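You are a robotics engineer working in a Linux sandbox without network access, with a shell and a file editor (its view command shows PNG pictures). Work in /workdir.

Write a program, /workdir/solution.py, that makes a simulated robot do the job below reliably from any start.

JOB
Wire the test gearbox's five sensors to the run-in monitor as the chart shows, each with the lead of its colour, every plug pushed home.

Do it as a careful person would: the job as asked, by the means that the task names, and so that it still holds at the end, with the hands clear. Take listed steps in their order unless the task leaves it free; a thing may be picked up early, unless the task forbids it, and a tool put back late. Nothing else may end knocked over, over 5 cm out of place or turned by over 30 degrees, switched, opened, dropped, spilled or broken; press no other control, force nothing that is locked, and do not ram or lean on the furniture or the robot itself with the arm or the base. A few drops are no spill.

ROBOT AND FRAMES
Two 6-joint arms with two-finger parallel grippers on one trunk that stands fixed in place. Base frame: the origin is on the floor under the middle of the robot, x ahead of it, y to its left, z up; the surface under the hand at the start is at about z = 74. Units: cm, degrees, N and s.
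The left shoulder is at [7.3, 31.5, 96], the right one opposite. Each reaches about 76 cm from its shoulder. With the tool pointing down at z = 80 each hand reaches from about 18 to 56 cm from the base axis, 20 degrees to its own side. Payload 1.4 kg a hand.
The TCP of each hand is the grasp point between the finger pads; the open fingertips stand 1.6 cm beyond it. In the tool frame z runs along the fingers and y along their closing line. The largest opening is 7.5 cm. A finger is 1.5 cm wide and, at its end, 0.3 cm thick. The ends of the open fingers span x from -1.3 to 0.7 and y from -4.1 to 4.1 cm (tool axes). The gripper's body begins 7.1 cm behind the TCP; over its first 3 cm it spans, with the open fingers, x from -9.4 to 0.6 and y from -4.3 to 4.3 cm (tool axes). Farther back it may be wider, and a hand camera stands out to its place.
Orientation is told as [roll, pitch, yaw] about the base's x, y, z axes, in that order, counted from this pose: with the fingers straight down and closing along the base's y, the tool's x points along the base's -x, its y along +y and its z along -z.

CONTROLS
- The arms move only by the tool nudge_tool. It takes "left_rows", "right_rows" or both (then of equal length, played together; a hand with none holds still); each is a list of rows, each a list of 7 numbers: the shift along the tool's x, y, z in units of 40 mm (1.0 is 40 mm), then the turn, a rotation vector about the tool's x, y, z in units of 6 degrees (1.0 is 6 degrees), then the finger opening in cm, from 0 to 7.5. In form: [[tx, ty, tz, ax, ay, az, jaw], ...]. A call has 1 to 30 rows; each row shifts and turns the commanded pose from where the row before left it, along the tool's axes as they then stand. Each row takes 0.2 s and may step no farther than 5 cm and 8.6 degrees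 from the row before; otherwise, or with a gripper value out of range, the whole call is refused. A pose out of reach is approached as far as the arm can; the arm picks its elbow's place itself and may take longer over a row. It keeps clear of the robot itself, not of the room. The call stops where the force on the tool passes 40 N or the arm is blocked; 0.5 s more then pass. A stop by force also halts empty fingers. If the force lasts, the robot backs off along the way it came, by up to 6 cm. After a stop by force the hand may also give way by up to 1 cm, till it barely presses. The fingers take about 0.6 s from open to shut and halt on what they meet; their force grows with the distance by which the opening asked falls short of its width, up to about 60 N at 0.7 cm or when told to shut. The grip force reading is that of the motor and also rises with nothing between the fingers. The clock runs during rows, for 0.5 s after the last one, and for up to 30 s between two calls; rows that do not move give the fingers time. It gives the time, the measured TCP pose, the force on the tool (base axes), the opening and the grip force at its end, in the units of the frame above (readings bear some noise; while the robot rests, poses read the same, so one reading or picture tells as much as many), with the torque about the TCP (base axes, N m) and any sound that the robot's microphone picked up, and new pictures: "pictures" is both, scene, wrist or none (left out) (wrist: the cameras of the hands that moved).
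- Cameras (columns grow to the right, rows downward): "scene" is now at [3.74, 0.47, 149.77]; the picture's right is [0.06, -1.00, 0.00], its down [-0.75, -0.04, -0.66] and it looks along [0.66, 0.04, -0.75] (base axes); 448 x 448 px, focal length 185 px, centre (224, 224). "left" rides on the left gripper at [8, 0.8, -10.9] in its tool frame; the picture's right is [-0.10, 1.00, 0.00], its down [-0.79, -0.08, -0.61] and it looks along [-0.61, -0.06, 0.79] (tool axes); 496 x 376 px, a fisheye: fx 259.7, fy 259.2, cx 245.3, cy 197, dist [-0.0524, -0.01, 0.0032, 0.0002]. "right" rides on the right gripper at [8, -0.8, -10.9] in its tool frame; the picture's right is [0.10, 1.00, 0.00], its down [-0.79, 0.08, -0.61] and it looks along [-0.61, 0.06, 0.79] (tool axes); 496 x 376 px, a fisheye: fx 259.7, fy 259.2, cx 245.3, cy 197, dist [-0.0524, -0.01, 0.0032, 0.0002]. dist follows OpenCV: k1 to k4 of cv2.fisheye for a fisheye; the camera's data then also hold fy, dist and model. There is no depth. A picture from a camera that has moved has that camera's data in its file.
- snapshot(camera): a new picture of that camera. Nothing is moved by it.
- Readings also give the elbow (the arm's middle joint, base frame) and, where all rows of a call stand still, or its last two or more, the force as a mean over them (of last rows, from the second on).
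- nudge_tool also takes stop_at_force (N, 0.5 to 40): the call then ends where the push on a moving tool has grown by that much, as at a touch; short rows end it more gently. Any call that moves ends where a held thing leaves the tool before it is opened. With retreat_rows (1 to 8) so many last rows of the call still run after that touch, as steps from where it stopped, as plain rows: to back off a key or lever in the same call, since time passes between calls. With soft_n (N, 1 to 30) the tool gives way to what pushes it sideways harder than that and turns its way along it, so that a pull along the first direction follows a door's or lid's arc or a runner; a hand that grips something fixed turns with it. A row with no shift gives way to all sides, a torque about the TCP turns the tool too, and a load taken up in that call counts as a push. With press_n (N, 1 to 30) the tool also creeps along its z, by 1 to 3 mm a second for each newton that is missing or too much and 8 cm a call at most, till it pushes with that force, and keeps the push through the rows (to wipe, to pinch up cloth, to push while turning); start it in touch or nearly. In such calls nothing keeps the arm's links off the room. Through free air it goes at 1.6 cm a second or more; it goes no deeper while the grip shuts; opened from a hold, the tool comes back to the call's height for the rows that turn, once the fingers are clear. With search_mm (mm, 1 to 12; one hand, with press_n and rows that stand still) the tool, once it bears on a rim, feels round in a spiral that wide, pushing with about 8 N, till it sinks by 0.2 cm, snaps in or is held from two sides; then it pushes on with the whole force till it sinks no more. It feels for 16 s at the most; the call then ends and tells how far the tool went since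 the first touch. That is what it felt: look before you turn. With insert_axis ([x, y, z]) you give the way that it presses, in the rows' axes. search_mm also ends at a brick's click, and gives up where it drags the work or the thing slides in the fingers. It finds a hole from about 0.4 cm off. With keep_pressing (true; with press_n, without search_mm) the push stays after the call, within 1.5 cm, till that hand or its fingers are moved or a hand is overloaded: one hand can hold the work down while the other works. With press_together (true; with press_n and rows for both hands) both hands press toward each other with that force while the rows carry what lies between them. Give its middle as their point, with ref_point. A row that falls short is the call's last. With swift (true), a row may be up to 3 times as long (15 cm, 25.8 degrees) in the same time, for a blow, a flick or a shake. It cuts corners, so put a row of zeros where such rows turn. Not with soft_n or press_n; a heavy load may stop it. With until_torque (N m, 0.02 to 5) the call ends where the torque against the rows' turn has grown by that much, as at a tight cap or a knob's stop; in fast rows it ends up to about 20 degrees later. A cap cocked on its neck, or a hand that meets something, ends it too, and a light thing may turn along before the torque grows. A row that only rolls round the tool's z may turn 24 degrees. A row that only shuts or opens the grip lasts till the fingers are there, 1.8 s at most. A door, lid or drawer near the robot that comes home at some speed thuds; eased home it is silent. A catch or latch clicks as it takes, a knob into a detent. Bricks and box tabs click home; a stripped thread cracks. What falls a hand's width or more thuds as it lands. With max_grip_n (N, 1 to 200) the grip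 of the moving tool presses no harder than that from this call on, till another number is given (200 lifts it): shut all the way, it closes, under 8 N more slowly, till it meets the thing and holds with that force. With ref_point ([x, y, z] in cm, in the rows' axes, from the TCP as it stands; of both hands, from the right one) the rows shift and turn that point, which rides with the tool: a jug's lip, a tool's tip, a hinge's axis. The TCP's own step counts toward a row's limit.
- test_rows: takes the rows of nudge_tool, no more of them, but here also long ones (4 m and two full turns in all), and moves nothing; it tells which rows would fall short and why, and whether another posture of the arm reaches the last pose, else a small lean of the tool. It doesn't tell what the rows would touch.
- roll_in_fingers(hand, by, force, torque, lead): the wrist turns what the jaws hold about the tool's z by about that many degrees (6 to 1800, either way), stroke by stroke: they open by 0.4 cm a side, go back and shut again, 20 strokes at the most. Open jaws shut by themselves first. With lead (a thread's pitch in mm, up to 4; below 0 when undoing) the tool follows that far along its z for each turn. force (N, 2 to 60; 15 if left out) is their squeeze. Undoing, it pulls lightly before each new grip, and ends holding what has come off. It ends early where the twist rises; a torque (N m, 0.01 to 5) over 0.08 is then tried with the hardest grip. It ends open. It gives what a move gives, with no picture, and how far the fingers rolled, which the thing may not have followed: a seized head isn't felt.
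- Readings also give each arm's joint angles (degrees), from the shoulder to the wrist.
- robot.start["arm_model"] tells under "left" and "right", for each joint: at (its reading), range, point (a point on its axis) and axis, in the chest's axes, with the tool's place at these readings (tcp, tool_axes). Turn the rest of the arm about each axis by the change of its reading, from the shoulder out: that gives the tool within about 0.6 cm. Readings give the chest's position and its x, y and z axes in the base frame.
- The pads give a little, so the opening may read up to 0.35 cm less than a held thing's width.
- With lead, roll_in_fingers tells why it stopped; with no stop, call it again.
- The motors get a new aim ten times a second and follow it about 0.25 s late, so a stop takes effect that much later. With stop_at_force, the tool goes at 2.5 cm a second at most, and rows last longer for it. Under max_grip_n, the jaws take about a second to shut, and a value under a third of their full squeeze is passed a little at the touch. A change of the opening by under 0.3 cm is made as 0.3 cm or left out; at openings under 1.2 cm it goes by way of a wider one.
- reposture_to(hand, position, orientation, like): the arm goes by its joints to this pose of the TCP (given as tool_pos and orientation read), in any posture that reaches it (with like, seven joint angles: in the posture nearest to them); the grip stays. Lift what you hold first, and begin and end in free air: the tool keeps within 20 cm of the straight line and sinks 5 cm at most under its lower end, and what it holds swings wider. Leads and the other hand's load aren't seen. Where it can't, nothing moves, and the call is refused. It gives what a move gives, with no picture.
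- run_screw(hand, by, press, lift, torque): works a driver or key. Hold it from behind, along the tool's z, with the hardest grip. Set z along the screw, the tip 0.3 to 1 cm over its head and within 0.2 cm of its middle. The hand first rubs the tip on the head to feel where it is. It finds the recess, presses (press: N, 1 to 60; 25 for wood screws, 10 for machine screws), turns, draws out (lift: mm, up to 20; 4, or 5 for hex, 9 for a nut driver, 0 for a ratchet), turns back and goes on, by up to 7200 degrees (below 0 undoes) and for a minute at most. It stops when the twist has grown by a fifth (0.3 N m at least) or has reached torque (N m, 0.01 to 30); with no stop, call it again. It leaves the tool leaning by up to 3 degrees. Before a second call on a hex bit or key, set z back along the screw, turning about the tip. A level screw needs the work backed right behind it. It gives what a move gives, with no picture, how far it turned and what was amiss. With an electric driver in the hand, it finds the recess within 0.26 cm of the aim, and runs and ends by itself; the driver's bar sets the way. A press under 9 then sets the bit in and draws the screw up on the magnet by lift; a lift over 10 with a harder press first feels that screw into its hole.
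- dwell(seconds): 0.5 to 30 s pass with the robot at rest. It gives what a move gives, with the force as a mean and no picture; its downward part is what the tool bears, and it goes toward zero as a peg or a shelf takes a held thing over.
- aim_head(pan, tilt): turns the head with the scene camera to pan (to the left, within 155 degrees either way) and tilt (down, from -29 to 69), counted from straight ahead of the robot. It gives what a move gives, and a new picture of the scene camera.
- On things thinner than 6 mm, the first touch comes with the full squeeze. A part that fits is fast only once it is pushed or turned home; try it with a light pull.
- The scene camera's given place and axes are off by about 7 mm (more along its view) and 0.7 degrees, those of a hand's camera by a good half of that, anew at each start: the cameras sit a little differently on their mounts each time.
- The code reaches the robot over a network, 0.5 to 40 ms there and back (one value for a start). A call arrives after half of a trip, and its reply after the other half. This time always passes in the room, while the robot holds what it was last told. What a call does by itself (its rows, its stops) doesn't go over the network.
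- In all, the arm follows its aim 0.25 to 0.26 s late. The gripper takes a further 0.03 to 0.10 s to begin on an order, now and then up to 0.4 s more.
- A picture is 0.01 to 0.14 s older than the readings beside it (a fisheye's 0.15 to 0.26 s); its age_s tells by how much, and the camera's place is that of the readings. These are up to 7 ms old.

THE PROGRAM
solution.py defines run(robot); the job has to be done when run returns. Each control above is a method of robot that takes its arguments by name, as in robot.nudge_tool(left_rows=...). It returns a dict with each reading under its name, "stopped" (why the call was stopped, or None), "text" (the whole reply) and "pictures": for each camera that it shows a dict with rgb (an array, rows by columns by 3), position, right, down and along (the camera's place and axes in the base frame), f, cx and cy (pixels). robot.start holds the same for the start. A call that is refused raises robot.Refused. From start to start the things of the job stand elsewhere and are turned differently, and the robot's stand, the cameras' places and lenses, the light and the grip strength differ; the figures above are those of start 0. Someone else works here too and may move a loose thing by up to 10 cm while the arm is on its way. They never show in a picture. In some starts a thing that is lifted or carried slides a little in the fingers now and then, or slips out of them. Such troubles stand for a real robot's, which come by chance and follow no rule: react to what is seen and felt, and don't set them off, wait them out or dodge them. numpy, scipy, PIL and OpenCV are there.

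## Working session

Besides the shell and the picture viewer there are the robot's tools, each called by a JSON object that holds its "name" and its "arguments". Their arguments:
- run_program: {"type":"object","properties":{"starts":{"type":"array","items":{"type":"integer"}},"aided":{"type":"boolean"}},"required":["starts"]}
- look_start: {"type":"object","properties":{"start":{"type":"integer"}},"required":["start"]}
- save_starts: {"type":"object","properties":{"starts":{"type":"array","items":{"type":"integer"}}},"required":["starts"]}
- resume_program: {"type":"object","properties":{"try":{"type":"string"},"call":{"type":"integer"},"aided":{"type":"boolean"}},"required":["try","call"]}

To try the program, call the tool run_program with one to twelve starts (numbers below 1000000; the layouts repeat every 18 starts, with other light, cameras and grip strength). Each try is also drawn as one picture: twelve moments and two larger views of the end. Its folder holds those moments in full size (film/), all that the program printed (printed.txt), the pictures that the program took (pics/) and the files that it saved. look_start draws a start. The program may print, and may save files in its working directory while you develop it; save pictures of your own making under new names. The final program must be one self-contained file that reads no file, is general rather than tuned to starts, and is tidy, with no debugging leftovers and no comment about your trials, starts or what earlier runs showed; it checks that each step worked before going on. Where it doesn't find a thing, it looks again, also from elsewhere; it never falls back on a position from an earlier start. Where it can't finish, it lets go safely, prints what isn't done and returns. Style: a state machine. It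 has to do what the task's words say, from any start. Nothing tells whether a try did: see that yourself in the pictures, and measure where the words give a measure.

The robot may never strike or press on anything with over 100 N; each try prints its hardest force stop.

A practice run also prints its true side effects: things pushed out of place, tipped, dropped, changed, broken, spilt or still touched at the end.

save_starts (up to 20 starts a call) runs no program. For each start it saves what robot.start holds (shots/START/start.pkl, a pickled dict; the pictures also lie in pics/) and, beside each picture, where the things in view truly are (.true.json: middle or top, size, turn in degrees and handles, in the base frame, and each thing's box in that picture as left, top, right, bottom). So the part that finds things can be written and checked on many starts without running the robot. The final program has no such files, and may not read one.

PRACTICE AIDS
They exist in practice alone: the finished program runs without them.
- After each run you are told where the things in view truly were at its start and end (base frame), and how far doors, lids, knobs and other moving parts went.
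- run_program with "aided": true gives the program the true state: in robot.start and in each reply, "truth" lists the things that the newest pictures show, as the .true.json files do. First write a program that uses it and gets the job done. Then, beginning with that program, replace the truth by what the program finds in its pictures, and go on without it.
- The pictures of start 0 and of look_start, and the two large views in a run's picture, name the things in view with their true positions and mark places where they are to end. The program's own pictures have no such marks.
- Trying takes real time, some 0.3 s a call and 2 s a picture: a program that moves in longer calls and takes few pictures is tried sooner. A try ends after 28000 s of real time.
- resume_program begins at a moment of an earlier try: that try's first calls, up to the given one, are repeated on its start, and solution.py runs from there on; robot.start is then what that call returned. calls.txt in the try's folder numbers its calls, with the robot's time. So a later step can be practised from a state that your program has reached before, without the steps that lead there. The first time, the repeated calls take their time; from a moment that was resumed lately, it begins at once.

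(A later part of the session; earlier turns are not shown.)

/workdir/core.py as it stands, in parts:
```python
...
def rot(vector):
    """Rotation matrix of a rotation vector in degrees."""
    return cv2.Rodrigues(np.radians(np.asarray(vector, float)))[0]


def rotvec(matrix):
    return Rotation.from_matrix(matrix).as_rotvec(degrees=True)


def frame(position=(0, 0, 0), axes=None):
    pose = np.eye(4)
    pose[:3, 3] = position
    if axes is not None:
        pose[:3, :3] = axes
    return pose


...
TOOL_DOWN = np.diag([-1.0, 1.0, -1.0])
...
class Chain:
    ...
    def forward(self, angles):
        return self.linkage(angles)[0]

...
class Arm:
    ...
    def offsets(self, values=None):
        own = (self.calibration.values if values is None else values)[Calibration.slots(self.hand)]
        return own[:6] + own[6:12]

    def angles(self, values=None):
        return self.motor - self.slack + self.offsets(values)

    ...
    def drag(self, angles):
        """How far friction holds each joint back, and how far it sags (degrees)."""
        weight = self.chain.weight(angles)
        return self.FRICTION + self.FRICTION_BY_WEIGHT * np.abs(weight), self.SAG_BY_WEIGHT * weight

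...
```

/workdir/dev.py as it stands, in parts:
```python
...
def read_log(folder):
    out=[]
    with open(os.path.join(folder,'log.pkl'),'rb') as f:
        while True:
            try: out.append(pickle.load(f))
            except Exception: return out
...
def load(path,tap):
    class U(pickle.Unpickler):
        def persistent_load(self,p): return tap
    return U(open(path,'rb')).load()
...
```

```bash
cd /workdir; cat vw.py; ls runs/048_start59/pics | sed -n 1,400p | grep png | sed -n 20,50p | tr '\n' ' '; python vw.py 048_start59 103 120 124 142 186 221; cat cl.py
```

```text
import sys; sys.path[:0]=['/workdir']
from core import *
from dev import *
def views(run):
    out=[]
    with open(f'/workdir/runs/{run}/views.pkl','rb') as f:
        while True:
            try: out.append(pickle.load(f))
            except Exception: return out
_L={}
def get(run,n):
    if run not in _L: _L.clear(); _L[run]=({e[0]:e for e in read_log('/workdir/runs/'+run)},{v['n']:v for v in views(run)})
    L,V=_L[run]; m=V[n]; r=unpack(L[n][3]); v=View(r['pictures'][m['hand']],m['pose']); return v,m,r.get('truth')
def full(run,n,gamma=.8,flip=True):
    v,m,t=get(run,n); im=(255*(v.rgb/255.)**gamma).astype(np.uint8)
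    im=np.ascontiguousarray(im[::-1,::-1,::-1] if flip else im[:,:,::-1]); cv2.putText(im,f"{run} {n} {m['hand']} {m['colour']}",(3,14),0,.5,(0,255,255)); return im
if __name__=='__main__':
    from plot import sheet
    ims=[]
    for a in sys.argv[1:]:
        if '_' in a: run=a
        else: ims.append(full(run,int(a)))
    sheet(ims,3)
060_right.png 063_right.png 067_right.png 071_right.png 077_left.png 081_left.png 084_left.png 105_left.png 108_left.png 112_left.png 127_left.png 148_left.png 153_right.png 174_right.png 177_right.png 197_right.png 200_right.png 224_right.png 241_right.png 244_right.png 263_right.png 267_left.png 270_left.png 273_left.png 284_left.png 288_right.png 291_right.png 294_right.png 302_right.png 314_right.png 317_right.png import sys; sys.path[:0]=['/workdir']
from dev import *
run=sys.argv[1]; L={e[0]:e for e in read_log('/workdir/runs/'+run)}
for a in sys.argv[2:]:
    lo,hi=(a.split('-')*2)[:2]
    for n in range(int(lo),int(hi)+1):
        _,name,kw,r=L[n]
        if name=='snapshot': continue
        if isinstance(r,str): print(n,name,r); continue
        h='left' if 'left_rows' in kw or kw.get('hand')=='left' else 'right' if 'right_rows' in kw or kw.get('hand')=='right' else h
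        rows=kw.get(h+'_rows',[])
        print(n,name,h,len(rows),'rows',r[h+'_tool_pos'],r[h+'_orientation'],'F',r[h+'_contact_force'],'w',r[h+'_gripper_width'],'g',r[h+'_grasp_force'],r.get('heard') or '',(r['stopped'] or '')[:60], np.round(r[h+'_joint angles']))
```

View /workdir/v/m.png

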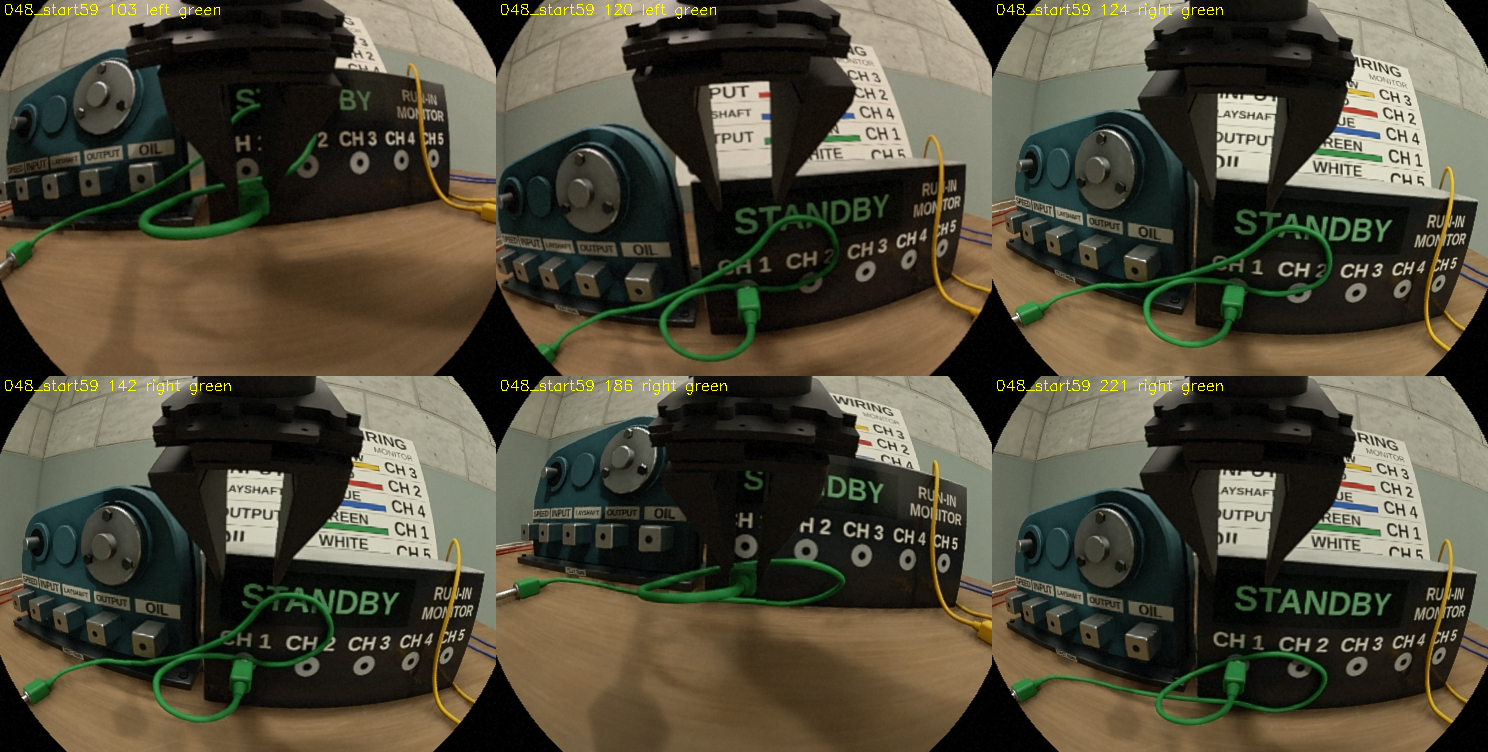

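```bash
cd /workdir; sed -n 1,12p runs/048_start111/dev.txt | cut -c1-200; awk '$1>=100 && $1<=145' runs/048_start111/dev.txt | cut -c1-170; python cl.py 048_start111 145-190 | cut -c1-170; python vw.py 048_start111 163 166 169 178 187 199
```

```text
4 chart {yellow:[0,7] red:[1,6] blue:[2,8] green:[3,5] white:[4,9]} 0.24 [[47.49 -9.56  2.16],[46.71 -8.93  1.41]]
22 calibrated left 5 22.00 [48.74 -8.91 -0.88]
25 survey -9.00 36.00 {red:[<41.0,42.4,74.75,153>,<38.3,38.5,74.75,157>] green:[<49.4,35.8,74.75,180>,<49.8,31.2,74.75,-178>] white:[<49.5,46.3,74.75,158>]}
28 survey -9.00 54.00 {red:[<38.1,39.2,74.75,158>,<40.8,43.2,74.75,155>] green:[<49.4,32.0,74.75,-177>,<49.0,36.6,74.75,-179>] white:[<52.2,51.2,74.75,159>]}
47 calibrated right 5 22.00 [49.46 -8.34  0.18]
50 survey -9.00 -24.00 {yellow:[<39.0,-34.0,74.75,-155>,<40.9,-38.4,74.75,-156>] blue:[<41.6,-47.7,74.75,-160>,<43.2,-52.2,74.75,-159>]}
53 survey -9.00 -42.00 {yellow:[<38.9,-34.1,74.75,-157>,<40.9,-38.5,74.75,-157>] blue:[<41.7,-47.8,74.75,-160>,<43.1,-52.3,74.75,-160>]}
54 lead yellow {yellow:-15.34 red:0.69 blue:1.08 green:1.23 white:32.76}
57 survey -10.64 -25.72 {yellow:[<39.0,-34.1,74.75,-156>,<40.8,-38.5,74.75,-156>]}
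60 hover <39.1,-34.1,74.75,-157> 0.74 0.00 False 45.00 right
60 above <39.2,-34.0,74.44,-155> 2.53 -0.41 0.86
63 low <38.9,-34.1,74.57,-156> -1.25 0.70  T [35.9, -34.3, 74.7]/-156/90 [37.8, -38.7, 74.7]/-156/90
100 pushed 15.00 -0.89 [-0.09  0.12] [-3.1  5.2 -0.8] 
101 pushed 17.00 -0.44 [-0.02  0.15] [-5.5  5.3  0.3] snap
103 pushed 19.50 -0.34 [0.02 0.2 ] [-7.4  5.5  0.6] snap
108 seat 7 [6,5,8,4,9] 0.07 0.98 1.00  T [35.4, 18.5, 74.7]/-248/90 [48.0, -18.4, 79.0]/-182/89
111 survey -10.04 27.96 {yellow:[<35.1,17.5,74.75,31>]}
114 hover <34.9,17.4,74.75,32> 0.76 0.00 True 45.00 left
114 above <35.4,17.6,74.43,30> 2.74 1.32 0.87
117 low <35.3,17.6,74.58,31> 3.20 0.79  T [35.4, 18.5, 74.7]/-248/90 [48.0, -18.4, 79.0]/-182/89
120 gripping [ 0.59 -0.33  0.35] [ 1.2 -2.5 -1.2]
121 gripped 1.40 True True
123 rehearsed -2.03 [ 0.24 -0.1 ]
126 held [0,1,2,3,4] 1.36 0.80 [-0.57 -0.    0.07] -1.47 -1.79 [ 0.05 -0.67]  T [43.0, 22.8, 78.2]/-75/96 [48.0, -18.4, 79.0]/-182/89
127 rehearsed -0.85 [-0.12  1.36]
128 at mouth -0.16 [ 0.19 -0.05] [-1.8  0.5  0.7]
129 entered 0.62 [ 0.2  -0.13] [-9.2 -0.2  7.3]
130 pushed 12.00 -2.31 [0.19 0.09] [ 2.4  0.9 -9.5] 
131 pushed 15.00 -2.26 [0.18 0.07] [-0.2 -0.2 -7.8] 
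132 pushed 17.00 -2.02 [0.13 0.1 ] [  4.3  -1.3 -10.9] 
133 pushed 19.00 -1.81 [0.08 0.13] [  3.1   0.5 -10.1] 
134 pushed 21.00 -1.53 [0.06 0.12] [ 2.6  0.3 -9.9] 
135 pushed 23.00 -1.13 [0.06 0.17] [  7.2   0.5 -12.9] 
136 pushed 25.00 -0.75 [0.06 0.26] [ 11.4   0.3 -16.6] 
141 seat 0 [1,2,3] -0.31 1.00 0.99  T [47.6, 22.8, 79.0]/35/89 [48.0, -18.4, 79.0]/-180/90
144 seat 0 [1,2,3] -0.34 0.99 0.99  T [47.6, 22.8, 79.0]/35/89 [48.0, -18.4, 79.0]/-180/90
145 nudge_tool left 11 rows [45.39, 22.78, 80.54] [4.3, -46.2, -2.6] F [0.3, -0.7, 1.9] w 3.28 g 0.1   [ 15.  20.   0. 137. -22. 103.   9.]
146 nudge_tool left 3 rows [45.46, 23.24, 80.63] [6.1, -46.6, -2.2] F [-2.1, 0.4, 0.9] w 3.28 g 0.1   [ 15.  21.   0. 137. -22. 105.   9.]
147 nudge_tool left 3 rows [45.45, 22.84, 80.5] [5.3, -46.4, -1.9] F [-2.0, 0.8, 0.5] w 3.28 g 0.0   [ 15.  21.   0. 137. -22. 105.  10.]
148 nudge_tool left 3 rows [45.42, 22.54, 80.45] [4.7, -46.4, -1.9] F [-1.8, 1.6, 1.1] w 3.28 g 0.0   [ 16.  21.   0. 136. -22. 105.  10.]
149 nudge_tool left 2 rows [45.41, 22.44, 80.43] [4.4, -46.3, -1.9] F [-3.0, 1.3, 0.6] w 2.26 g 0.0   [ 16.  21.   0. 136. -22. 104.  10.]
150 nudge_tool left 2 rows [45.41, 22.49, 80.43] [4.6, -46.3, -1.9] F [-2.3, 1.1, 2.1] w 1.78 g 0.2   [ 16.  21.   0. 136. -22. 104.  10.]
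151 nudge_tool left 2 rows [45.42, 22.6, 80.42] [5.0, -46.2, -1.9] F [-3.9, 2.7, 2.6] w 1.36 g 57.2   [ 16.  21.   0. 136. -22. 105.  10.]
152 nudge_tool left 2 rows [45.42, 22.6, 80.42] [5.0, -46.2, -1.9] F [-4.9, 1.8, 2.7] w 1.36 g 57.6   [ 16.  21.   0. 136. -22. 105.  10.]
153 nudge_tool left 23 rows [45.65, 22.75, 80.57] [4.5, -48.3, -2.9] F [7.5, 0.1, -16.6] w 1.36 g 56.9   [ 15.  21.   0. 138. -26. 103.   8.]
154 nudge_tool left 23 rows [45.84, 22.76, 80.57] [4.8, -48.2, -3.0] F [0.1, 0.6, -8.5] w 1.36 g 56.6 snap  [ 15.  21.   0. 138. -26. 104.   8.]
155 nudge_tool left 26 rows [45.88, 22.76, 80.59] [5.0, -48.3, -3.3] F [0.7, 1.6, -8.9] w 1.36 g 57.0   [ 15.  21.   0. 138. -26. 104.   8.]
156 nudge_tool left 7 rows [45.84, 22.89, 80.51] [4.0, -48.1, -2.1] F [0.8, 0.1, -4.4] w 1.36 g 57.4   [ 15.  21.   0. 138. -26. 103.   8.]
157 nudge_tool left 2 rows [45.68, 22.91, 80.38] [4.0, -47.6, -1.9] F [-1.5, 0.0, -0.4] w 2.96 g 0.0   [ 15.  21.   0. 138. -25. 103.   9.]
158 nudge_tool left 10 rows [43.5, 22.14, 88.54] [3.6, -47.3, -2.4] F [0.1, 1.1, -2.5] w 2.96 g 0.1   [ 17.   3.   0. 135.  -4. 104.  10.]
159 dwell left 0 rows [43.48, 22.14, 88.54] [3.6, -47.2, -2.4] F [0.1, 0.3, -2.2] w 2.96 g 0.1   [ 17.   3.   0. 135.  -4. 104.  10.]
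161 nudge_tool left 14 rows [47.12, 47.38, 93.06] [2.6, -10.7, -1.0] F [-2.1, -1.8, -1.0] w 1.46 g 0.1   [-21.  40.   0.  61.  68.  88. -22.]
162 dwell left 0 rows [47.12, 47.37, 93.06] [2.6, -10.7, -1.0] F [-2.5, -1.0, 0.0] w 1.46 g 0.0   [-21.  40.   0.  61.  68.  88. -22.]
164 nudge_tool left 12 rows [48.21, 47.31, 83.86] [2.2, -44.8, -21.5] F [-0.4, -0.4, 2.0] w 2.88 g 0.1   [-30.  28.   0. 110.   8.  58. -41.]
165 dwell left 0 rows [48.21, 47.31, 83.86] [2.2, -44.8, -21.5] F [-0.9, -0.6, 1.5] w 2.88 g 0.0   [-30.  28.   0. 110.   8.  58. -41.]
167 nudge_tool left 8 rows [48.34, 47.96, 77.56] [3.0, -44.0, -22.0] F [0.1, 0.0, 1.7] w 2.88 g 0.1   [-31.  38.   0. 112.  -2.  59. -42.]
168 dwell left 0 rows [48.33, 47.97, 77.55] [3.0, -44.0, -22.0] F [0.8, -0.2, 1.7] w 2.88 g 0.1   [-31.  38.   0. 112.  -2.  59. -42.]
170 nudge_tool left 8 rows [48.94, 47.77, 77.17] [4.0, -44.8, -22.6] F [-1.5, -0.1, 1.1] w 2.88 g 0.1   [-30.  39.   0. 112.  -5.  59. -41.]
171 nudge_tool left 2 rows [48.92, 47.76, 77.05] [3.9, -44.8, -22.5] F [-1.6, -0.9, 2.1] w 2.88 g 0.0   [-30.  39.   0. 112.  -5.  59. -41.]
172 nudge_tool left 6 rows [47.35, 47.79, 86.52] [7.6, -47.7, -25.6] F [0.6, -1.4, -1.5] w 2.88 g 0.1   [-32.  22.   0. 114.   6.  57. -42.]
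173 nudge_tool left 11 rows [44.21, 46.96, 92.96] [3.3, -10.4, -1.1] F [-4.8, -1.3, -1.2] w 1.46 g 0.0   [-22.  32.   0.  74.  63.  89. -23.]
174 dwell left 0 rows [44.2, 46.96, 92.96] [3.3, -10.4, -1.0] F [-3.2, -1.7, -0.8] w 1.46 g 0.2   [-22.  32.   0.  74.  63.  89. -23.]
176 nudge_tool left 12 rows [51.36, 51.39, 84.13] [2.5, -45.6, -3.5] F [0.6, 0.0, 2.2] w 3.68 g 0.1   [-30.  33.   0. 104.   2.  69. -24.]
177 dwell left 0 rows [51.36, 51.39, 84.13] [2.5, -45.6, -3.5] F [0.5, -1.2, 1.7] w 3.68 g 0.0   [-30.  33.   0. 104.   2.  69. -24.]
179 nudge_tool left 8 rows [51.82, 51.69, 78.11] [2.8, -45.6, 4.4] F [-0.1, 1.1, 1.8] w 3.96 g 0.1   [-29.  41.   0. 108. -12.  76. -17.]
180 nudge_tool left 2 rows [51.83, 51.68, 78.1] [2.8, -45.6, 4.4] F [-0.1, 1.2, 1.5] w 3.96 g 0.1   [-29.  41.   0. 108. -12.  76. -17.]
181 nudge_tool left 6 rows [50.36, 51.97, 87.02] [4.8, -49.6, 2.3] F [0.5, 0.8, -1.8] w 3.96 g 0.1   [-30.  26.   0. 111.  -4.  74. -18.]
182 nudge_tool left 13 rows [47.25, 46.93, 93.06] [3.4, -10.4, -1.7] F [-5.2, -2.1, -1.5] w 1.46 g 0.0   [-20.  40.   0.  62.  68.  89. -22.]
183 dwell left 0 rows [47.23, 46.93, 93.06] [3.4, -10.3, -1.7] F [-5.2, -1.9, -1.1] w 1.46 g 0.0   [-20.  40.   0.  62.  68.  89. -22.]
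185 nudge_tool left 6 rows [48.36, 47.41, 84.42] [3.1, -3.9, -21.4] F [1.2, 1.3, 1.5] w 2.88 g 0.1   [-19.  50.   0.  64.  61.  90. -40.]
186 dwell left 0 rows [48.36, 47.41, 84.41] [3.1, -3.8, -21.4] F [0.2, 0.0, 1.9] w 2.88 g 0.1   [-19.  50.   0.  64.  61.  90. -40.]
188 nudge_tool left 8 rows [48.45, 47.61, 78.28] [2.3, -4.7, -21.6] F [0.7, 0.1, 0.6] w 2.88 g 0.0   [-19.  54.   0.  70.  51.  89. -41.]
189 nudge_tool left 2 rows [48.46, 47.62, 78.26] [2.3, -4.7, -21.6] F [-0.4, 0.0, 1.1] w 2.88 g 0.1   [-19.  54.   0.  70.  51.  89. -41.]
190 nudge_tool left 6 rows [46.84, 47.52, 87.08] [4.7, -7.5, -21.8] F [0.7, -0.1, -1.6] w 2.88 g 0.1   [-20.  41.   0.  74.  57.  89. -41.]
```

View /workdir/v/m.png

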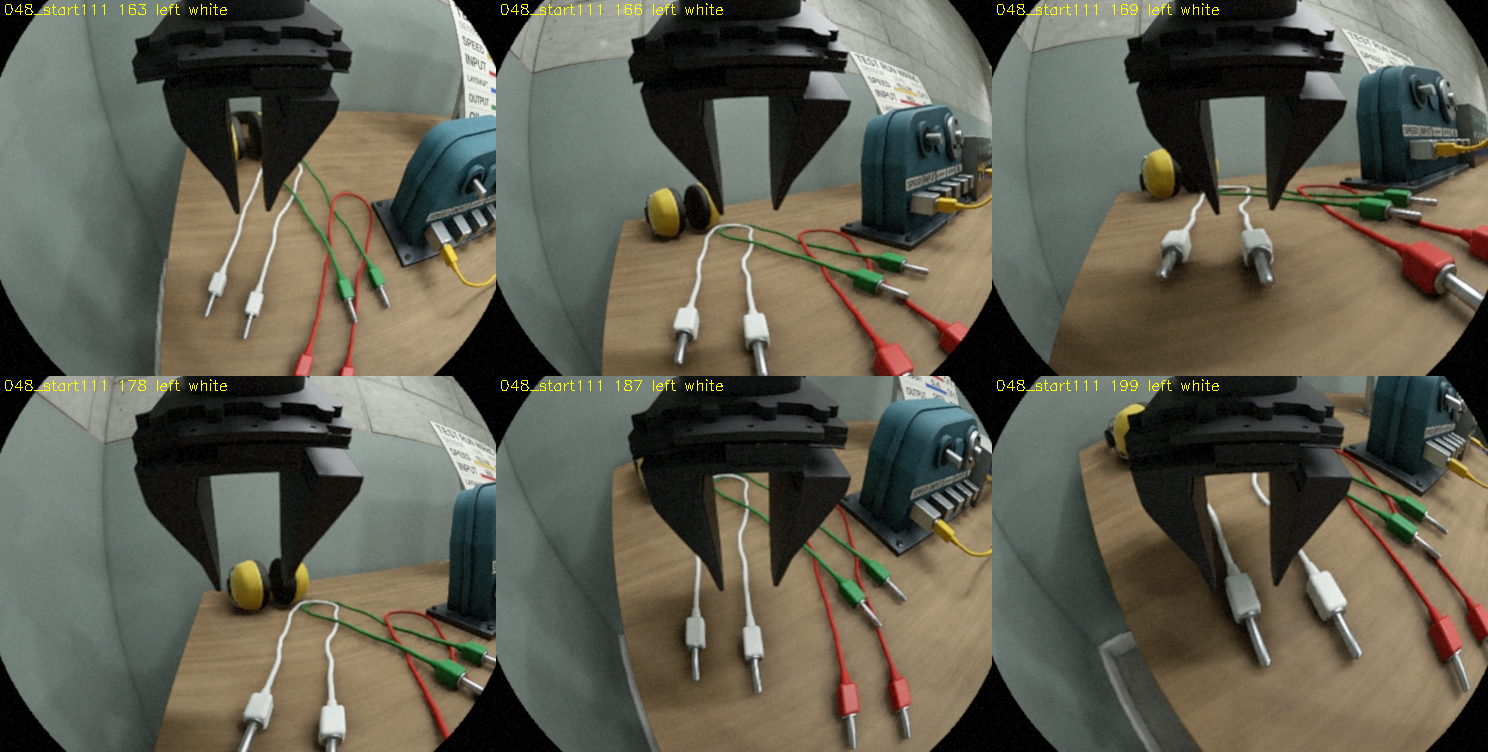

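```bash
cd /workdir; cat > /tmp/q.py <<'E'
import sys; sys.path[:0]=['/workdir','/workdir/exp']
from core import *
from dev import *
import glob
np.set_printoptions(precision=2,suppress=True,linewidth=170)
for run in sys.argv[1:]:
  for f in sorted(glob.glob(f'/workdir/runs/{run}/ck/*'))[:400]:
    if 'recover' in f or 'lay_out' in f:
        j=load(f,None); a=j.arm
        fr,sag=a.drag(a.angles())
        print(run,f[-18:-4],a.hand,'lag',a.command-a.motor,'fr',fr,'sag',sag,'dz',round(a.chain.forward(a.command)[2,3]-a.chain.forward(a.motor)[2,3],2),'off',a.offsets())
E
python /tmp/q.py 048_start111 048_start57 | cut -c1-260 | head -50
```

```text
048_start111 k/0065_lay_out right lag [-0.36  1.03  0.44 -0.93  0.64  0.18] fr [0.4  1.   0.84 0.92 0.91 0.8 ] sag [ 0.    0.15  0.05  0.26  0.1  -0.  ] dz -0.55 off [ 0.09 -0.24 -0.53 -1.96  0.82 -5.2 ]
048_start111 k/0085_lay_out left lag [ 0.08  1.28 -0.96 -0.98  0.62  0.58] fr [0.4  1.57 0.88 0.94 0.89 0.8 ] sag [0.   0.27 0.09 0.28 0.08 0.  ] dz -0.45 off [-1.01  1.01 -1.23 -1.15 -2.09 -0.11]
048_start111 k/0170_recover left lag [ 0.35  4.03 -2.44  1.48  0.97  0.83] fr [0.4  1.41 0.88 0.91 0.95 0.8 ] sag [0.   0.24 0.09 0.25 0.12 0.  ] dz -2.29 off [-1.14  0.81 -0.89 -1.4  -2.29 -0.26]
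048_start111 k/0179_recover left lag [ 0.33  4.03 -1.48  1.32  0.66  0.62] fr [0.4  1.48 0.88 0.97 0.83 0.8 ] sag [0.   0.25 0.09 0.31 0.05 0.  ] dz -2.92 off [-1.14  0.81 -0.89 -1.39 -2.28 -0.28]
048_start111 k/0188_recover left lag [-0.37  5.21 -3.04  2.08 -0.76 -0.79] fr [0.4  1.65 0.89 0.69 0.77 0.8 ] sag [ 0.    0.28  0.1   0.04 -0.02  0.  ] dz -2.78 off [-1.14  0.81 -0.89 -1.39 -2.28 -0.28]
048_start111 k/0200_recover left lag [ 0.27  7.29 -8.36  5.27 -0.64 -0.61] fr [0.4  1.79 0.89 0.7  0.77 0.8 ] sag [ 0.    0.32  0.1   0.05 -0.02  0.  ] dz -2.67 off [-1.14  0.81 -0.89 -1.39 -2.28 -0.28]
048_start111 k/0212_recover left lag [ 0.37  3.91 -3.16  2.09  0.99  0.54] fr [0.4  1.41 0.87 0.9  0.96 0.8 ] sag [0.   0.23 0.08 0.24 0.12 0.  ] dz -1.94 off [-1.14  0.81 -0.89 -1.39 -2.28 -0.28]
048_start111 k/0221_recover left lag [-0.21  4.   -1.87  1.48  0.71  0.72] fr [0.4  1.48 0.88 0.96 0.86 0.8 ] sag [0.   0.25 0.09 0.3  0.07 0.  ] dz -2.71 off [-1.14  0.81 -0.89 -1.39 -2.28 -0.28]
048_start111 k/0230_recover left lag [-0.49  5.35 -3.21  1.94 -0.8  -0.72] fr [0.4  1.64 0.89 0.69 0.77 0.8 ] sag [ 0.    0.28  0.1   0.04 -0.02  0.  ] dz -2.82 off [-1.14  0.81 -0.89 -1.39 -2.28 -0.28]
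048_start111 k/0239_recover left lag [ 0.33  7.49 -7.21  4.12  0.5   1.12] fr [0.4  1.79 0.89 0.7  0.77 0.8 ] sag [ 0.    0.31  0.1   0.04 -0.02  0.  ] dz -3.22 off [-1.14  0.81 -0.89 -1.39 -2.28 -0.28]
048_start111 k/0251_recover left lag [ 0.55  3.67 -2.76  2.08  0.96 -0.79] fr [0.4  1.41 0.88 0.9  0.96 0.8 ] sag [0.   0.23 0.09 0.24 0.12 0.  ] dz -1.93 off [-1.14  0.81 -0.89 -1.39 -2.28 -0.28]
048_start111 k/0260_recover left lag [ 0.47  3.9  -1.44  1.43  1.05  0.82] fr [0.4  1.47 0.88 0.97 0.85 0.8 ] sag [0.   0.25 0.09 0.31 0.06 0.  ] dz -2.84 off [-1.14  0.81 -0.89 -1.39 -2.28 -0.28]
048_start111 k/0269_recover left lag [-0.44  5.61 -3.99  2.81 -0.85 -0.88] fr [0.4  1.64 0.89 0.7  0.77 0.8 ] sag [ 0.    0.28  0.1   0.04 -0.02  0.  ] dz -2.69 off [-1.14  0.81 -0.89 -1.39 -2.28 -0.28]
048_start111 k/0278_recover left lag [-0.45  7.06 -6.34  3.44  0.62  0.98] fr [0.4  1.77 0.89 0.69 0.77 0.8 ] sag [ 0.    0.31  0.1   0.04 -0.02  0.  ] dz -3.18 off [-1.14  0.81 -0.89 -1.39 -2.28 -0.28]
048_start111 k/0290_recover left lag [-0.48  3.63 -2.76  2.46  0.97 -0.87] fr [0.4  1.41 0.88 0.9  0.96 0.8 ] sag [0.   0.24 0.09 0.24 0.12 0.  ] dz -1.97 off [-1.14  0.81 -0.89 -1.39 -2.28 -0.28]
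048_start111 k/0299_recover left lag [ 0.32  3.76 -1.69  1.35  0.96  0.76] fr [0.4  1.47 0.88 0.96 0.85 0.8 ] sag [0.   0.25 0.09 0.3  0.06 0.  ] dz -2.58 off [-1.14  0.81 -0.89 -1.39 -2.28 -0.28]
048_start111 k/0308_recover left lag [-0.52  5.49 -3.25  2.4  -0.68 -0.71] fr [0.4  1.64 0.89 0.7  0.77 0.8 ] sag [ 0.    0.28  0.1   0.05 -0.02  0.  ] dz -2.89 off [-1.14  0.81 -0.89 -1.39 -2.28 -0.28]
048_start111 k/0317_recover left lag [-0.51  6.74 -5.58  3.4  -0.47 -0.69] fr [0.4  1.77 0.89 0.7  0.77 0.8 ] sag [ 0.    0.31  0.1   0.05 -0.02  0.  ] dz -3.26 off [-1.14  0.81 -0.89 -1.39 -2.28 -0.28]
048_start111 k/0333_recover left lag [-0.17  3.71 -1.36  3.18  1.1   0.71] fr [0.4  1.41 0.87 0.92 0.94 0.8 ] sag [0.   0.24 0.08 0.26 0.12 0.  ] dz -2.84 off [-1.14  0.81 -0.89 -1.39 -2.28 -0.28]
048_start111 k/0342_recover left lag [ 0.29  3.63 -1.25  1.67  0.91  0.76] fr [0.4  1.48 0.88 0.97 0.85 0.8 ] sag [0.   0.25 0.09 0.31 0.06 0.  ] dz -2.77 off [-1.14  0.81 -0.89 -1.39 -2.28 -0.28]
048_start111 k/0351_recover left lag [-0.61  5.15 -2.7   1.87 -1.08 -0.68] fr [0.4  1.65 0.89 0.7  0.77 0.8 ] sag [ 0.    0.28  0.1   0.04 -0.02  0.  ] dz -2.88 off [-1.14  0.81 -0.89 -1.39 -2.28 -0.28]
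048_start111 k/0360_recover left lag [-0.35  3.63 -1.35  1.39  1.07  0.74] fr [0.4  1.4  0.88 0.91 0.95 0.8 ] sag [0.   0.23 0.09 0.25 0.12 0.  ] dz -2.44 off [-1.14  0.81 -0.89 -1.39 -2.28 -0.28]
048_start111 k/0375_lay_out right lag [ 0.5   0.51 -0.53 -0.54  0.86  0.37] fr [0.4  1.24 0.86 0.86 0.98 0.8 ] sag [0.   0.2  0.07 0.21 0.13 0.  ] dz -0.15 off [ 0.25 -0.21 -0.59 -1.89  0.79 -5.13]
048_start111 k/0395_lay_out right lag [ 0.23  1.17  0.51 -0.9   0.82  0.06] fr [0.4  1.21 0.86 0.79 1.03 0.8 ] sag [ 0.    0.19  0.07  0.14 -0.16 -0.  ] dz -0.67 off [ 0.25 -0.21 -0.59 -1.89  0.79 -5.13]
048_start111 k/0463_recover left lag [ 0.11  2.1  -1.06  3.82  0.59  0.37] fr [0.4  1.02 0.85 0.92 0.94 0.8 ] sag [0.   0.15 0.06 0.26 0.11 0.  ] dz -1.47 off [-1.21  0.87 -0.94 -1.43 -2.32 -0.26]
048_start111 k/0478_lay_out left lag [ 0.14  2.63 -0.86  1.94  1.1  -0.93] fr [0.4  1.15 0.86 0.88 0.98 0.8 ] sag [0.   0.18 0.07 0.22 0.14 0.  ] dz -1.63 off [-1.21  0.87 -0.94 -1.43 -2.32 -0.26]
048_start111 k/0499_lay_out left lag [-0.31  2.38 -1.    2.13 -2.32 -0.44] fr [0.4  1.14 0.85 0.68 1.03 0.8 ] sag [ 0.    0.18  0.06  0.03 -0.16 -0.  ] dz -1.18 off [-1.21  0.87 -0.94 -1.43 -2.32 -0.26]
048_start111 k/0595_recover left lag [ 0.06  0.41 -0.92  7.16  0.59  0.58] fr [0.4  0.87 0.84 0.93 0.93 0.8 ] sag [0.   0.12 0.05 0.27 0.11 0.  ] dz -1.22 off [-1.27  0.84 -0.85 -1.52 -2.4  -0.34]
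048_start111 k/0610_lay_out left lag [-0.36 -1.67 -0.66  5.49 -0.6   1.  ] fr [0.4  0.85 0.82 0.99 0.75 0.8 ] sag [ 0.    0.12  0.03  0.33 -0.01  0.  ] dz -0.4 off [-1.27  0.84 -0.85 -1.52 -2.4  -0.34]
048_start111 k/0632_lay_out left lag [ 0.01  3.14 -2.46  3.72  0.37  0.66] fr [0.4  1.2  0.86 0.76 1.   0.8 ] sag [ 0.    0.19  0.07  0.11 -0.15 -0.  ] dz -1.09 off [-1.27  0.84 -0.85 -1.52 -2.4  -0.34]
048_start57 k/0065_lay_out right lag [-0.17  0.49  0.52 -0.51 -0.55  0.54] fr [0.4  1.   0.84 0.92 0.91 0.8 ] sag [ 0.    0.15  0.05  0.26  0.1  -0.  ] dz -0.26 off [ 0.18 -0.18 -0.55 -1.96  0.74 -4.98]
048_start57 k/0084_lay_out right lag [ 0.35  1.15 -0.92 -0.65  1.12  0.26] fr [0.4  1.4  0.86 0.71 1.05 0.8 ] sag [ 0.    0.23  0.07 -0.06 -0.17 -0.  ] dz -0.33 off [ 0.18 -0.18 -0.55 -1.96  0.75 -4.98]
048_start57 k/0150_lay_out left lag [-0.4   1.18  1.11 -1.28 -1.15 -0.98] fr [0.4  1.43 0.87 0.89 0.96 0.8 ] sag [0.   0.24 0.08 0.23 0.12 0.  ] dz -1.07 off [-1.22  1.01 -1.19 -1.14 -2.3  -0.32]
048_start57 k/0166_recover right lag [ 0.35  5.86 -0.59 -7.75  0.71 -1.78] fr [0.4  1.89 0.91 0.95 0.86 0.8 ] sag [ 0.    0.34  0.12  0.29  0.07 -0.  ] dz -4.33 off [ 0.15  0.08 -0.5  -2.05  0.58 -5.15]
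048_start57 k/0190_lay_out right lag [ 0.32  0.66  0.68 -0.71 -0.93 -0.4 ] fr [0.4  0.97 0.85 0.97 0.8  0.8 ] sag [ 0.    0.14  0.06  0.31 -0.04  0.  ] dz -0.48 off [ 0.15  0.07 -0.51 -2.05  0.59 -5.15]
048_start57 k/0209_lay_out right lag [-0.3   0.97 -1.09 -0.48  1.12 -0.31] fr [0.4  1.08 0.84 0.72 1.03 0.8 ] sag [ 0.    0.17  0.05 -0.06 -0.16  0.  ] dz -0.09 off [ 0.15  0.07 -0.51 -2.05  0.59 -5.15]
048_start57 k/0309_lay_out left lag [ 0.42  1.2   0.77 -1.56  0.79  0.9 ] fr [0.4  1.16 0.85 0.86 0.98 0.8 ] sag [ 0.    0.18  0.06  0.2   0.14 -0.  ] dz -0.83 off [-1.19  1.01 -1.21 -1.16 -2.28 -0.32]
048_start57 k/0330_lay_out left lag [ 0.29  0.61  0.31 -0.72 -0.66  0.55] fr [0.4  1.35 0.87 0.72 1.   0.8 ] sag [ 0.    0.22  0.08  0.07 -0.15  0.  ] dz -0.55 off [-1.19  1.01 -1.21 -1.16 -2.28 -0.32]
048_start57 k/0399_recover left lag [-0.14  1.2   0.74 -0.79  2.47  0.1 ] fr [0.4  1.22 0.85 0.74 1.06 0.8 ] sag [ 0.    0.2   0.06 -0.09  0.18  0.  ] dz -1.09 off [-1.21  0.84 -0.87 -1.48 -2.33 -0.41]
048_start57 k/0414_recover left lag [-0.12  0.38 -0.45  0.72 -0.38  0.5 ] fr [0.4  0.82 0.83 0.9  0.93 0.8 ] sag [ 0.    0.11  0.04  0.25 -0.11 -0.  ] dz -0.19 off [-1.21  0.84 -0.88 -1.49 -2.34 -0.41]
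048_start57 k/0429_lay_out left lag [ 0.24  1.64  0.38  3.36 -1.65  0.5 ] fr [0.4  0.86 0.84 0.91 0.95 0.8 ] sag [ 0.    0.12  0.05  0.25 -0.12 -0.  ] dz -1.49 off [-1.21  0.84 -0.88 -1.49 -2.34 -0.41]
048_start57 k/0449_lay_out left lag [-0.18  1.37  0.61 -0.64  1.02 -0.46] fr [0.4  1.58 0.88 0.77 1.03 0.8 ] sag [ 0.    0.27  0.09  0.11 -0.16  0.  ] dz -1.13 off [-1.21  0.84 -0.88 -1.49 -2.34 -0.41]
048_start57 k/0522_lay_out right lag [-0.39  1.1   0.68 -0.89 -1.14 -0.68] fr [0.4  1.24 0.86 0.86 0.99 0.8 ] sag [0.   0.2  0.07 0.2  0.14 0.  ] dz -0.68 off [ 0.2  -0.   -0.24 -2.51  0.58 -5.25]
048_start57 k/0542_lay_out right lag [ 0.49  1.04  0.64 -0.78  1.09 -0.55] fr [0.4  1.18 0.86 0.81 1.02 0.8 ] sag [ 0.    0.19  0.07  0.16 -0.16  0.  ] dz -0.59 off [ 0.19  0.   -0.24 -2.5   0.59 -5.25]
```

```bash
cd /workdir; cat > /tmp/q2.py <<'E'
import sys; sys.path[:0]=['/workdir','/workdir/exp']
from core import *
from dev import *
np.set_printoptions(precision=2,suppress=True,linewidth=170)
def track(run,show=None):
    L=read_log('/workdir/runs/'+run); cmd={}; out=[]
    for n,name,kw,r in L:
        if isinstance(r,str) or name not in('nudge_tool','reposture_to'): continue
        h=kw.get('hand') or ('left' if 'left_rows' in kw else 'right')
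        rd=frame(r[h+'_tool_pos'],Rotation.from_euler('xyz',r[h+'_orientation'],degrees=True).as_matrix()@TOOL_DOWN)
        if name=='reposture_to': cmd[h]=frame(kw['position'],Rotation.from_euler('xyz',kw['orientation'],degrees=True).as_matrix()@TOOL_DOWN)
        else:
            for row in kw[h+'_rows']: cmd[h]=cmd[h]@frame(4*np.array(row[:3]),rot(6*np.array(row[3:6])))
        d=cmd[h][:3,3]-rd[:3,3]; a=rotvec(cmd[h][:3,:3]@rd[:3,:3].T)
        out.append((n,name,h,d,a,r,kw))
    return out
if __name__=='__main__':
    lo,hi=map(int,sys.argv[2].split('-'))
    for n,name,h,d,a,r,kw in track(sys.argv[1]):
        if lo<=n<=hi: print(n,name[:5],h,len(kw.get(h+'_rows',[])),d,a,r[h+'_tool_pos'],r[h+'_contact_force'],r['text'].split('\n')[0][:150])
E
python /tmp/q2.py 048_start111 84-122
```

```text
84 nudge left 5 [ 0.42 -0.35 -0.45] [-0.33 -0.32  0.93] [38.07, -10.96, 75.62] [-1.6, 2.6, 1.5] time: 143.9
85 nudge left 2 [ 0.41 -0.34 -0.45] [-0.22 -0.37  0.7 ] [38.08, -10.97, 75.62] [-2.5, 2.3, 1.2] time: 145.0
86 nudge left 16 [0.05 0.44 1.11] [-0.6  -0.55  1.69] [38.43, 3.09, 109.75] [-0.9, 0.1, -1.1] time: 149.0
87 nudge left 13 [-0.24  0.17  1.34] [-0.53 -2.79 -0.18] [41.72, 14.71, 142.89] [-2.0, 0.2, -2.5] time: 152.2
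88 nudge left 7 [-0.31  0.36 -0.24] [0.63 0.35 0.76] [42.81, 23.52, 143.0] [1.6, -0.8, 1.2] time: 154.1
90 nudge left 19 [-0.25 -0.4   0.27] [-0.47  0.9  -0.51] [37.77, -3.35, 116.04] [-2.0, 1.5, -3.3] time: 172.9
91 nudge left 16 [-0.07  0.29 -1.34] [ 0.29 -0.1   0.96] [38.76, -18.0, 78.99] [-0.4, -0.9, 1.2] time: 176.7
92 nudge left 8 [ 0.07  0.22 -1.08] [ 1.61  0.93 -0.61] [41.07, -17.93, 79.06] [-2.9, 3.6, 1.8] time: 178.8
93 nudge left 8 [ 0.1   0.28 -1.15] [ 1.4   0.86 -0.41] [41.04, -18.0, 79.07] [-2.8, 4.7, 0.6] time: 180.9
96 nudge left 8 [ 0.11  0.28 -1.08] [ 1.44  0.95 -0.47] [42.61, -18.07, 80.5] [-3.7, 3.5, 0.6] time: 184.2
97 nudge left 7 [ 0.36  0.22 -0.86] [ 1.09  0.48 -0.36] [43.44, -17.97, 80.2] [-2.9, 4.2, 0.7] time: 186.1
98 nudge left 12 [ 1.05 -0.36  2.04] [-2.09 -2.07 -0.23] [44.24, -17.96, 80.31] [-0.2, -1.9, -1.8] time: 189.0
99 nudge left 28 [1.23 0.39 0.24] [ 1.83 -3.13  2.08] [45.07, -18.06, 80.12] [-2.5, 4.9, -1.2] time: 195.2
100 nudge left 28 [1.27 0.36 0.21] [ 1.74 -2.8   1.77] [45.74, -18.04, 80.13] [-3.1, 5.2, -0.8] time: 201.3
101 nudge left 30 [1.5  0.33 0.15] [ 0.39 -2.64  1.48] [46.17, -18.01, 80.17] [-5.5, 5.3, 0.3] time: 207.8
102 nudge left 30 [1.85 0.27 0.09] [ 0.06 -2.31  1.74] [46.26, -17.95, 80.22] [-7.9, 6.6, 0.6] time: 214.4
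103 nudge left 1 [1.86 0.27 0.09] [-0.07 -2.36  1.9 ] [46.25, -17.95, 80.22] [-7.4, 5.5, 0.6] time: 215.1
104 nudge left 7 [ 0.12  0.09 -1.26] [-1.05  2.54  0.22] [46.11, -18.06, 80.17] [-4.8, 3.0, 1.9] time: 217.0
105 nudge left 2 [ 0.25  0.23 -1.38] [-1.1   2.94  0.48] [45.98, -18.2, 80.29] [-0.8, -0.5, -0.1] time: 218.8
106 nudge left 7 [ 0.28 -0.47  2.64] [-3.51  2.43 -0.22] [43.13, -18.73, 88.09] [-0.3, 1.2, -1.0] time: 220.7
109 nudge left 13 [-0.31  0.45  0.01] [-1.37  3.34 -0.77] [34.37, 19.8, 91.77] [2.0, -1.2, 0.2] time: 225.1
112 nudge left 11 [ 0.06  0.17 -0.49] [-0.67  1.96  0.55] [33.3, 17.62, 83.13] [-0.1, 1.1, 1.1] time: 229.3
115 nudge left 8 [-0.54  0.18 -0.74] [-0.96  4.03 -0.31] [33.87, 17.97, 76.9] [-0.3, -0.8, 2.2] time: 232.6
118 nudge left 7 [-0.02 -0.32 -0.41] [-2.23  3.23  0.79] [33.89, 17.85, 76.01] [-1.4, 2.0, 1.1] time: 235.6
119 nudge left 3 [-0.67 -0.27 -0.7 ] [-1.62  3.41 -0.22] [34.21, 17.23, 76.11] [0.7, 0.2, 1.7] time: 236.8
120 nudge left 3 [-0.24 -0.03  0.19] [-1.59  2.88 -0.41] [34.31, 17.34, 76.26] [1.2, -2.5, -1.2] time: 237.9
121 nudge left 2 [-0.22 -0.06  0.2 ] [-1.66  2.84 -0.48] [34.29, 17.37, 76.25] [0.8, -2.7, -0.1] time: 239.0
122 nudge left 19 [-0.16  0.14 -0.72] [-0.83  2.49 -0.33] [39.0, 22.8, 79.42] [0.1, 0.0, 0.7] time: 243.4
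```

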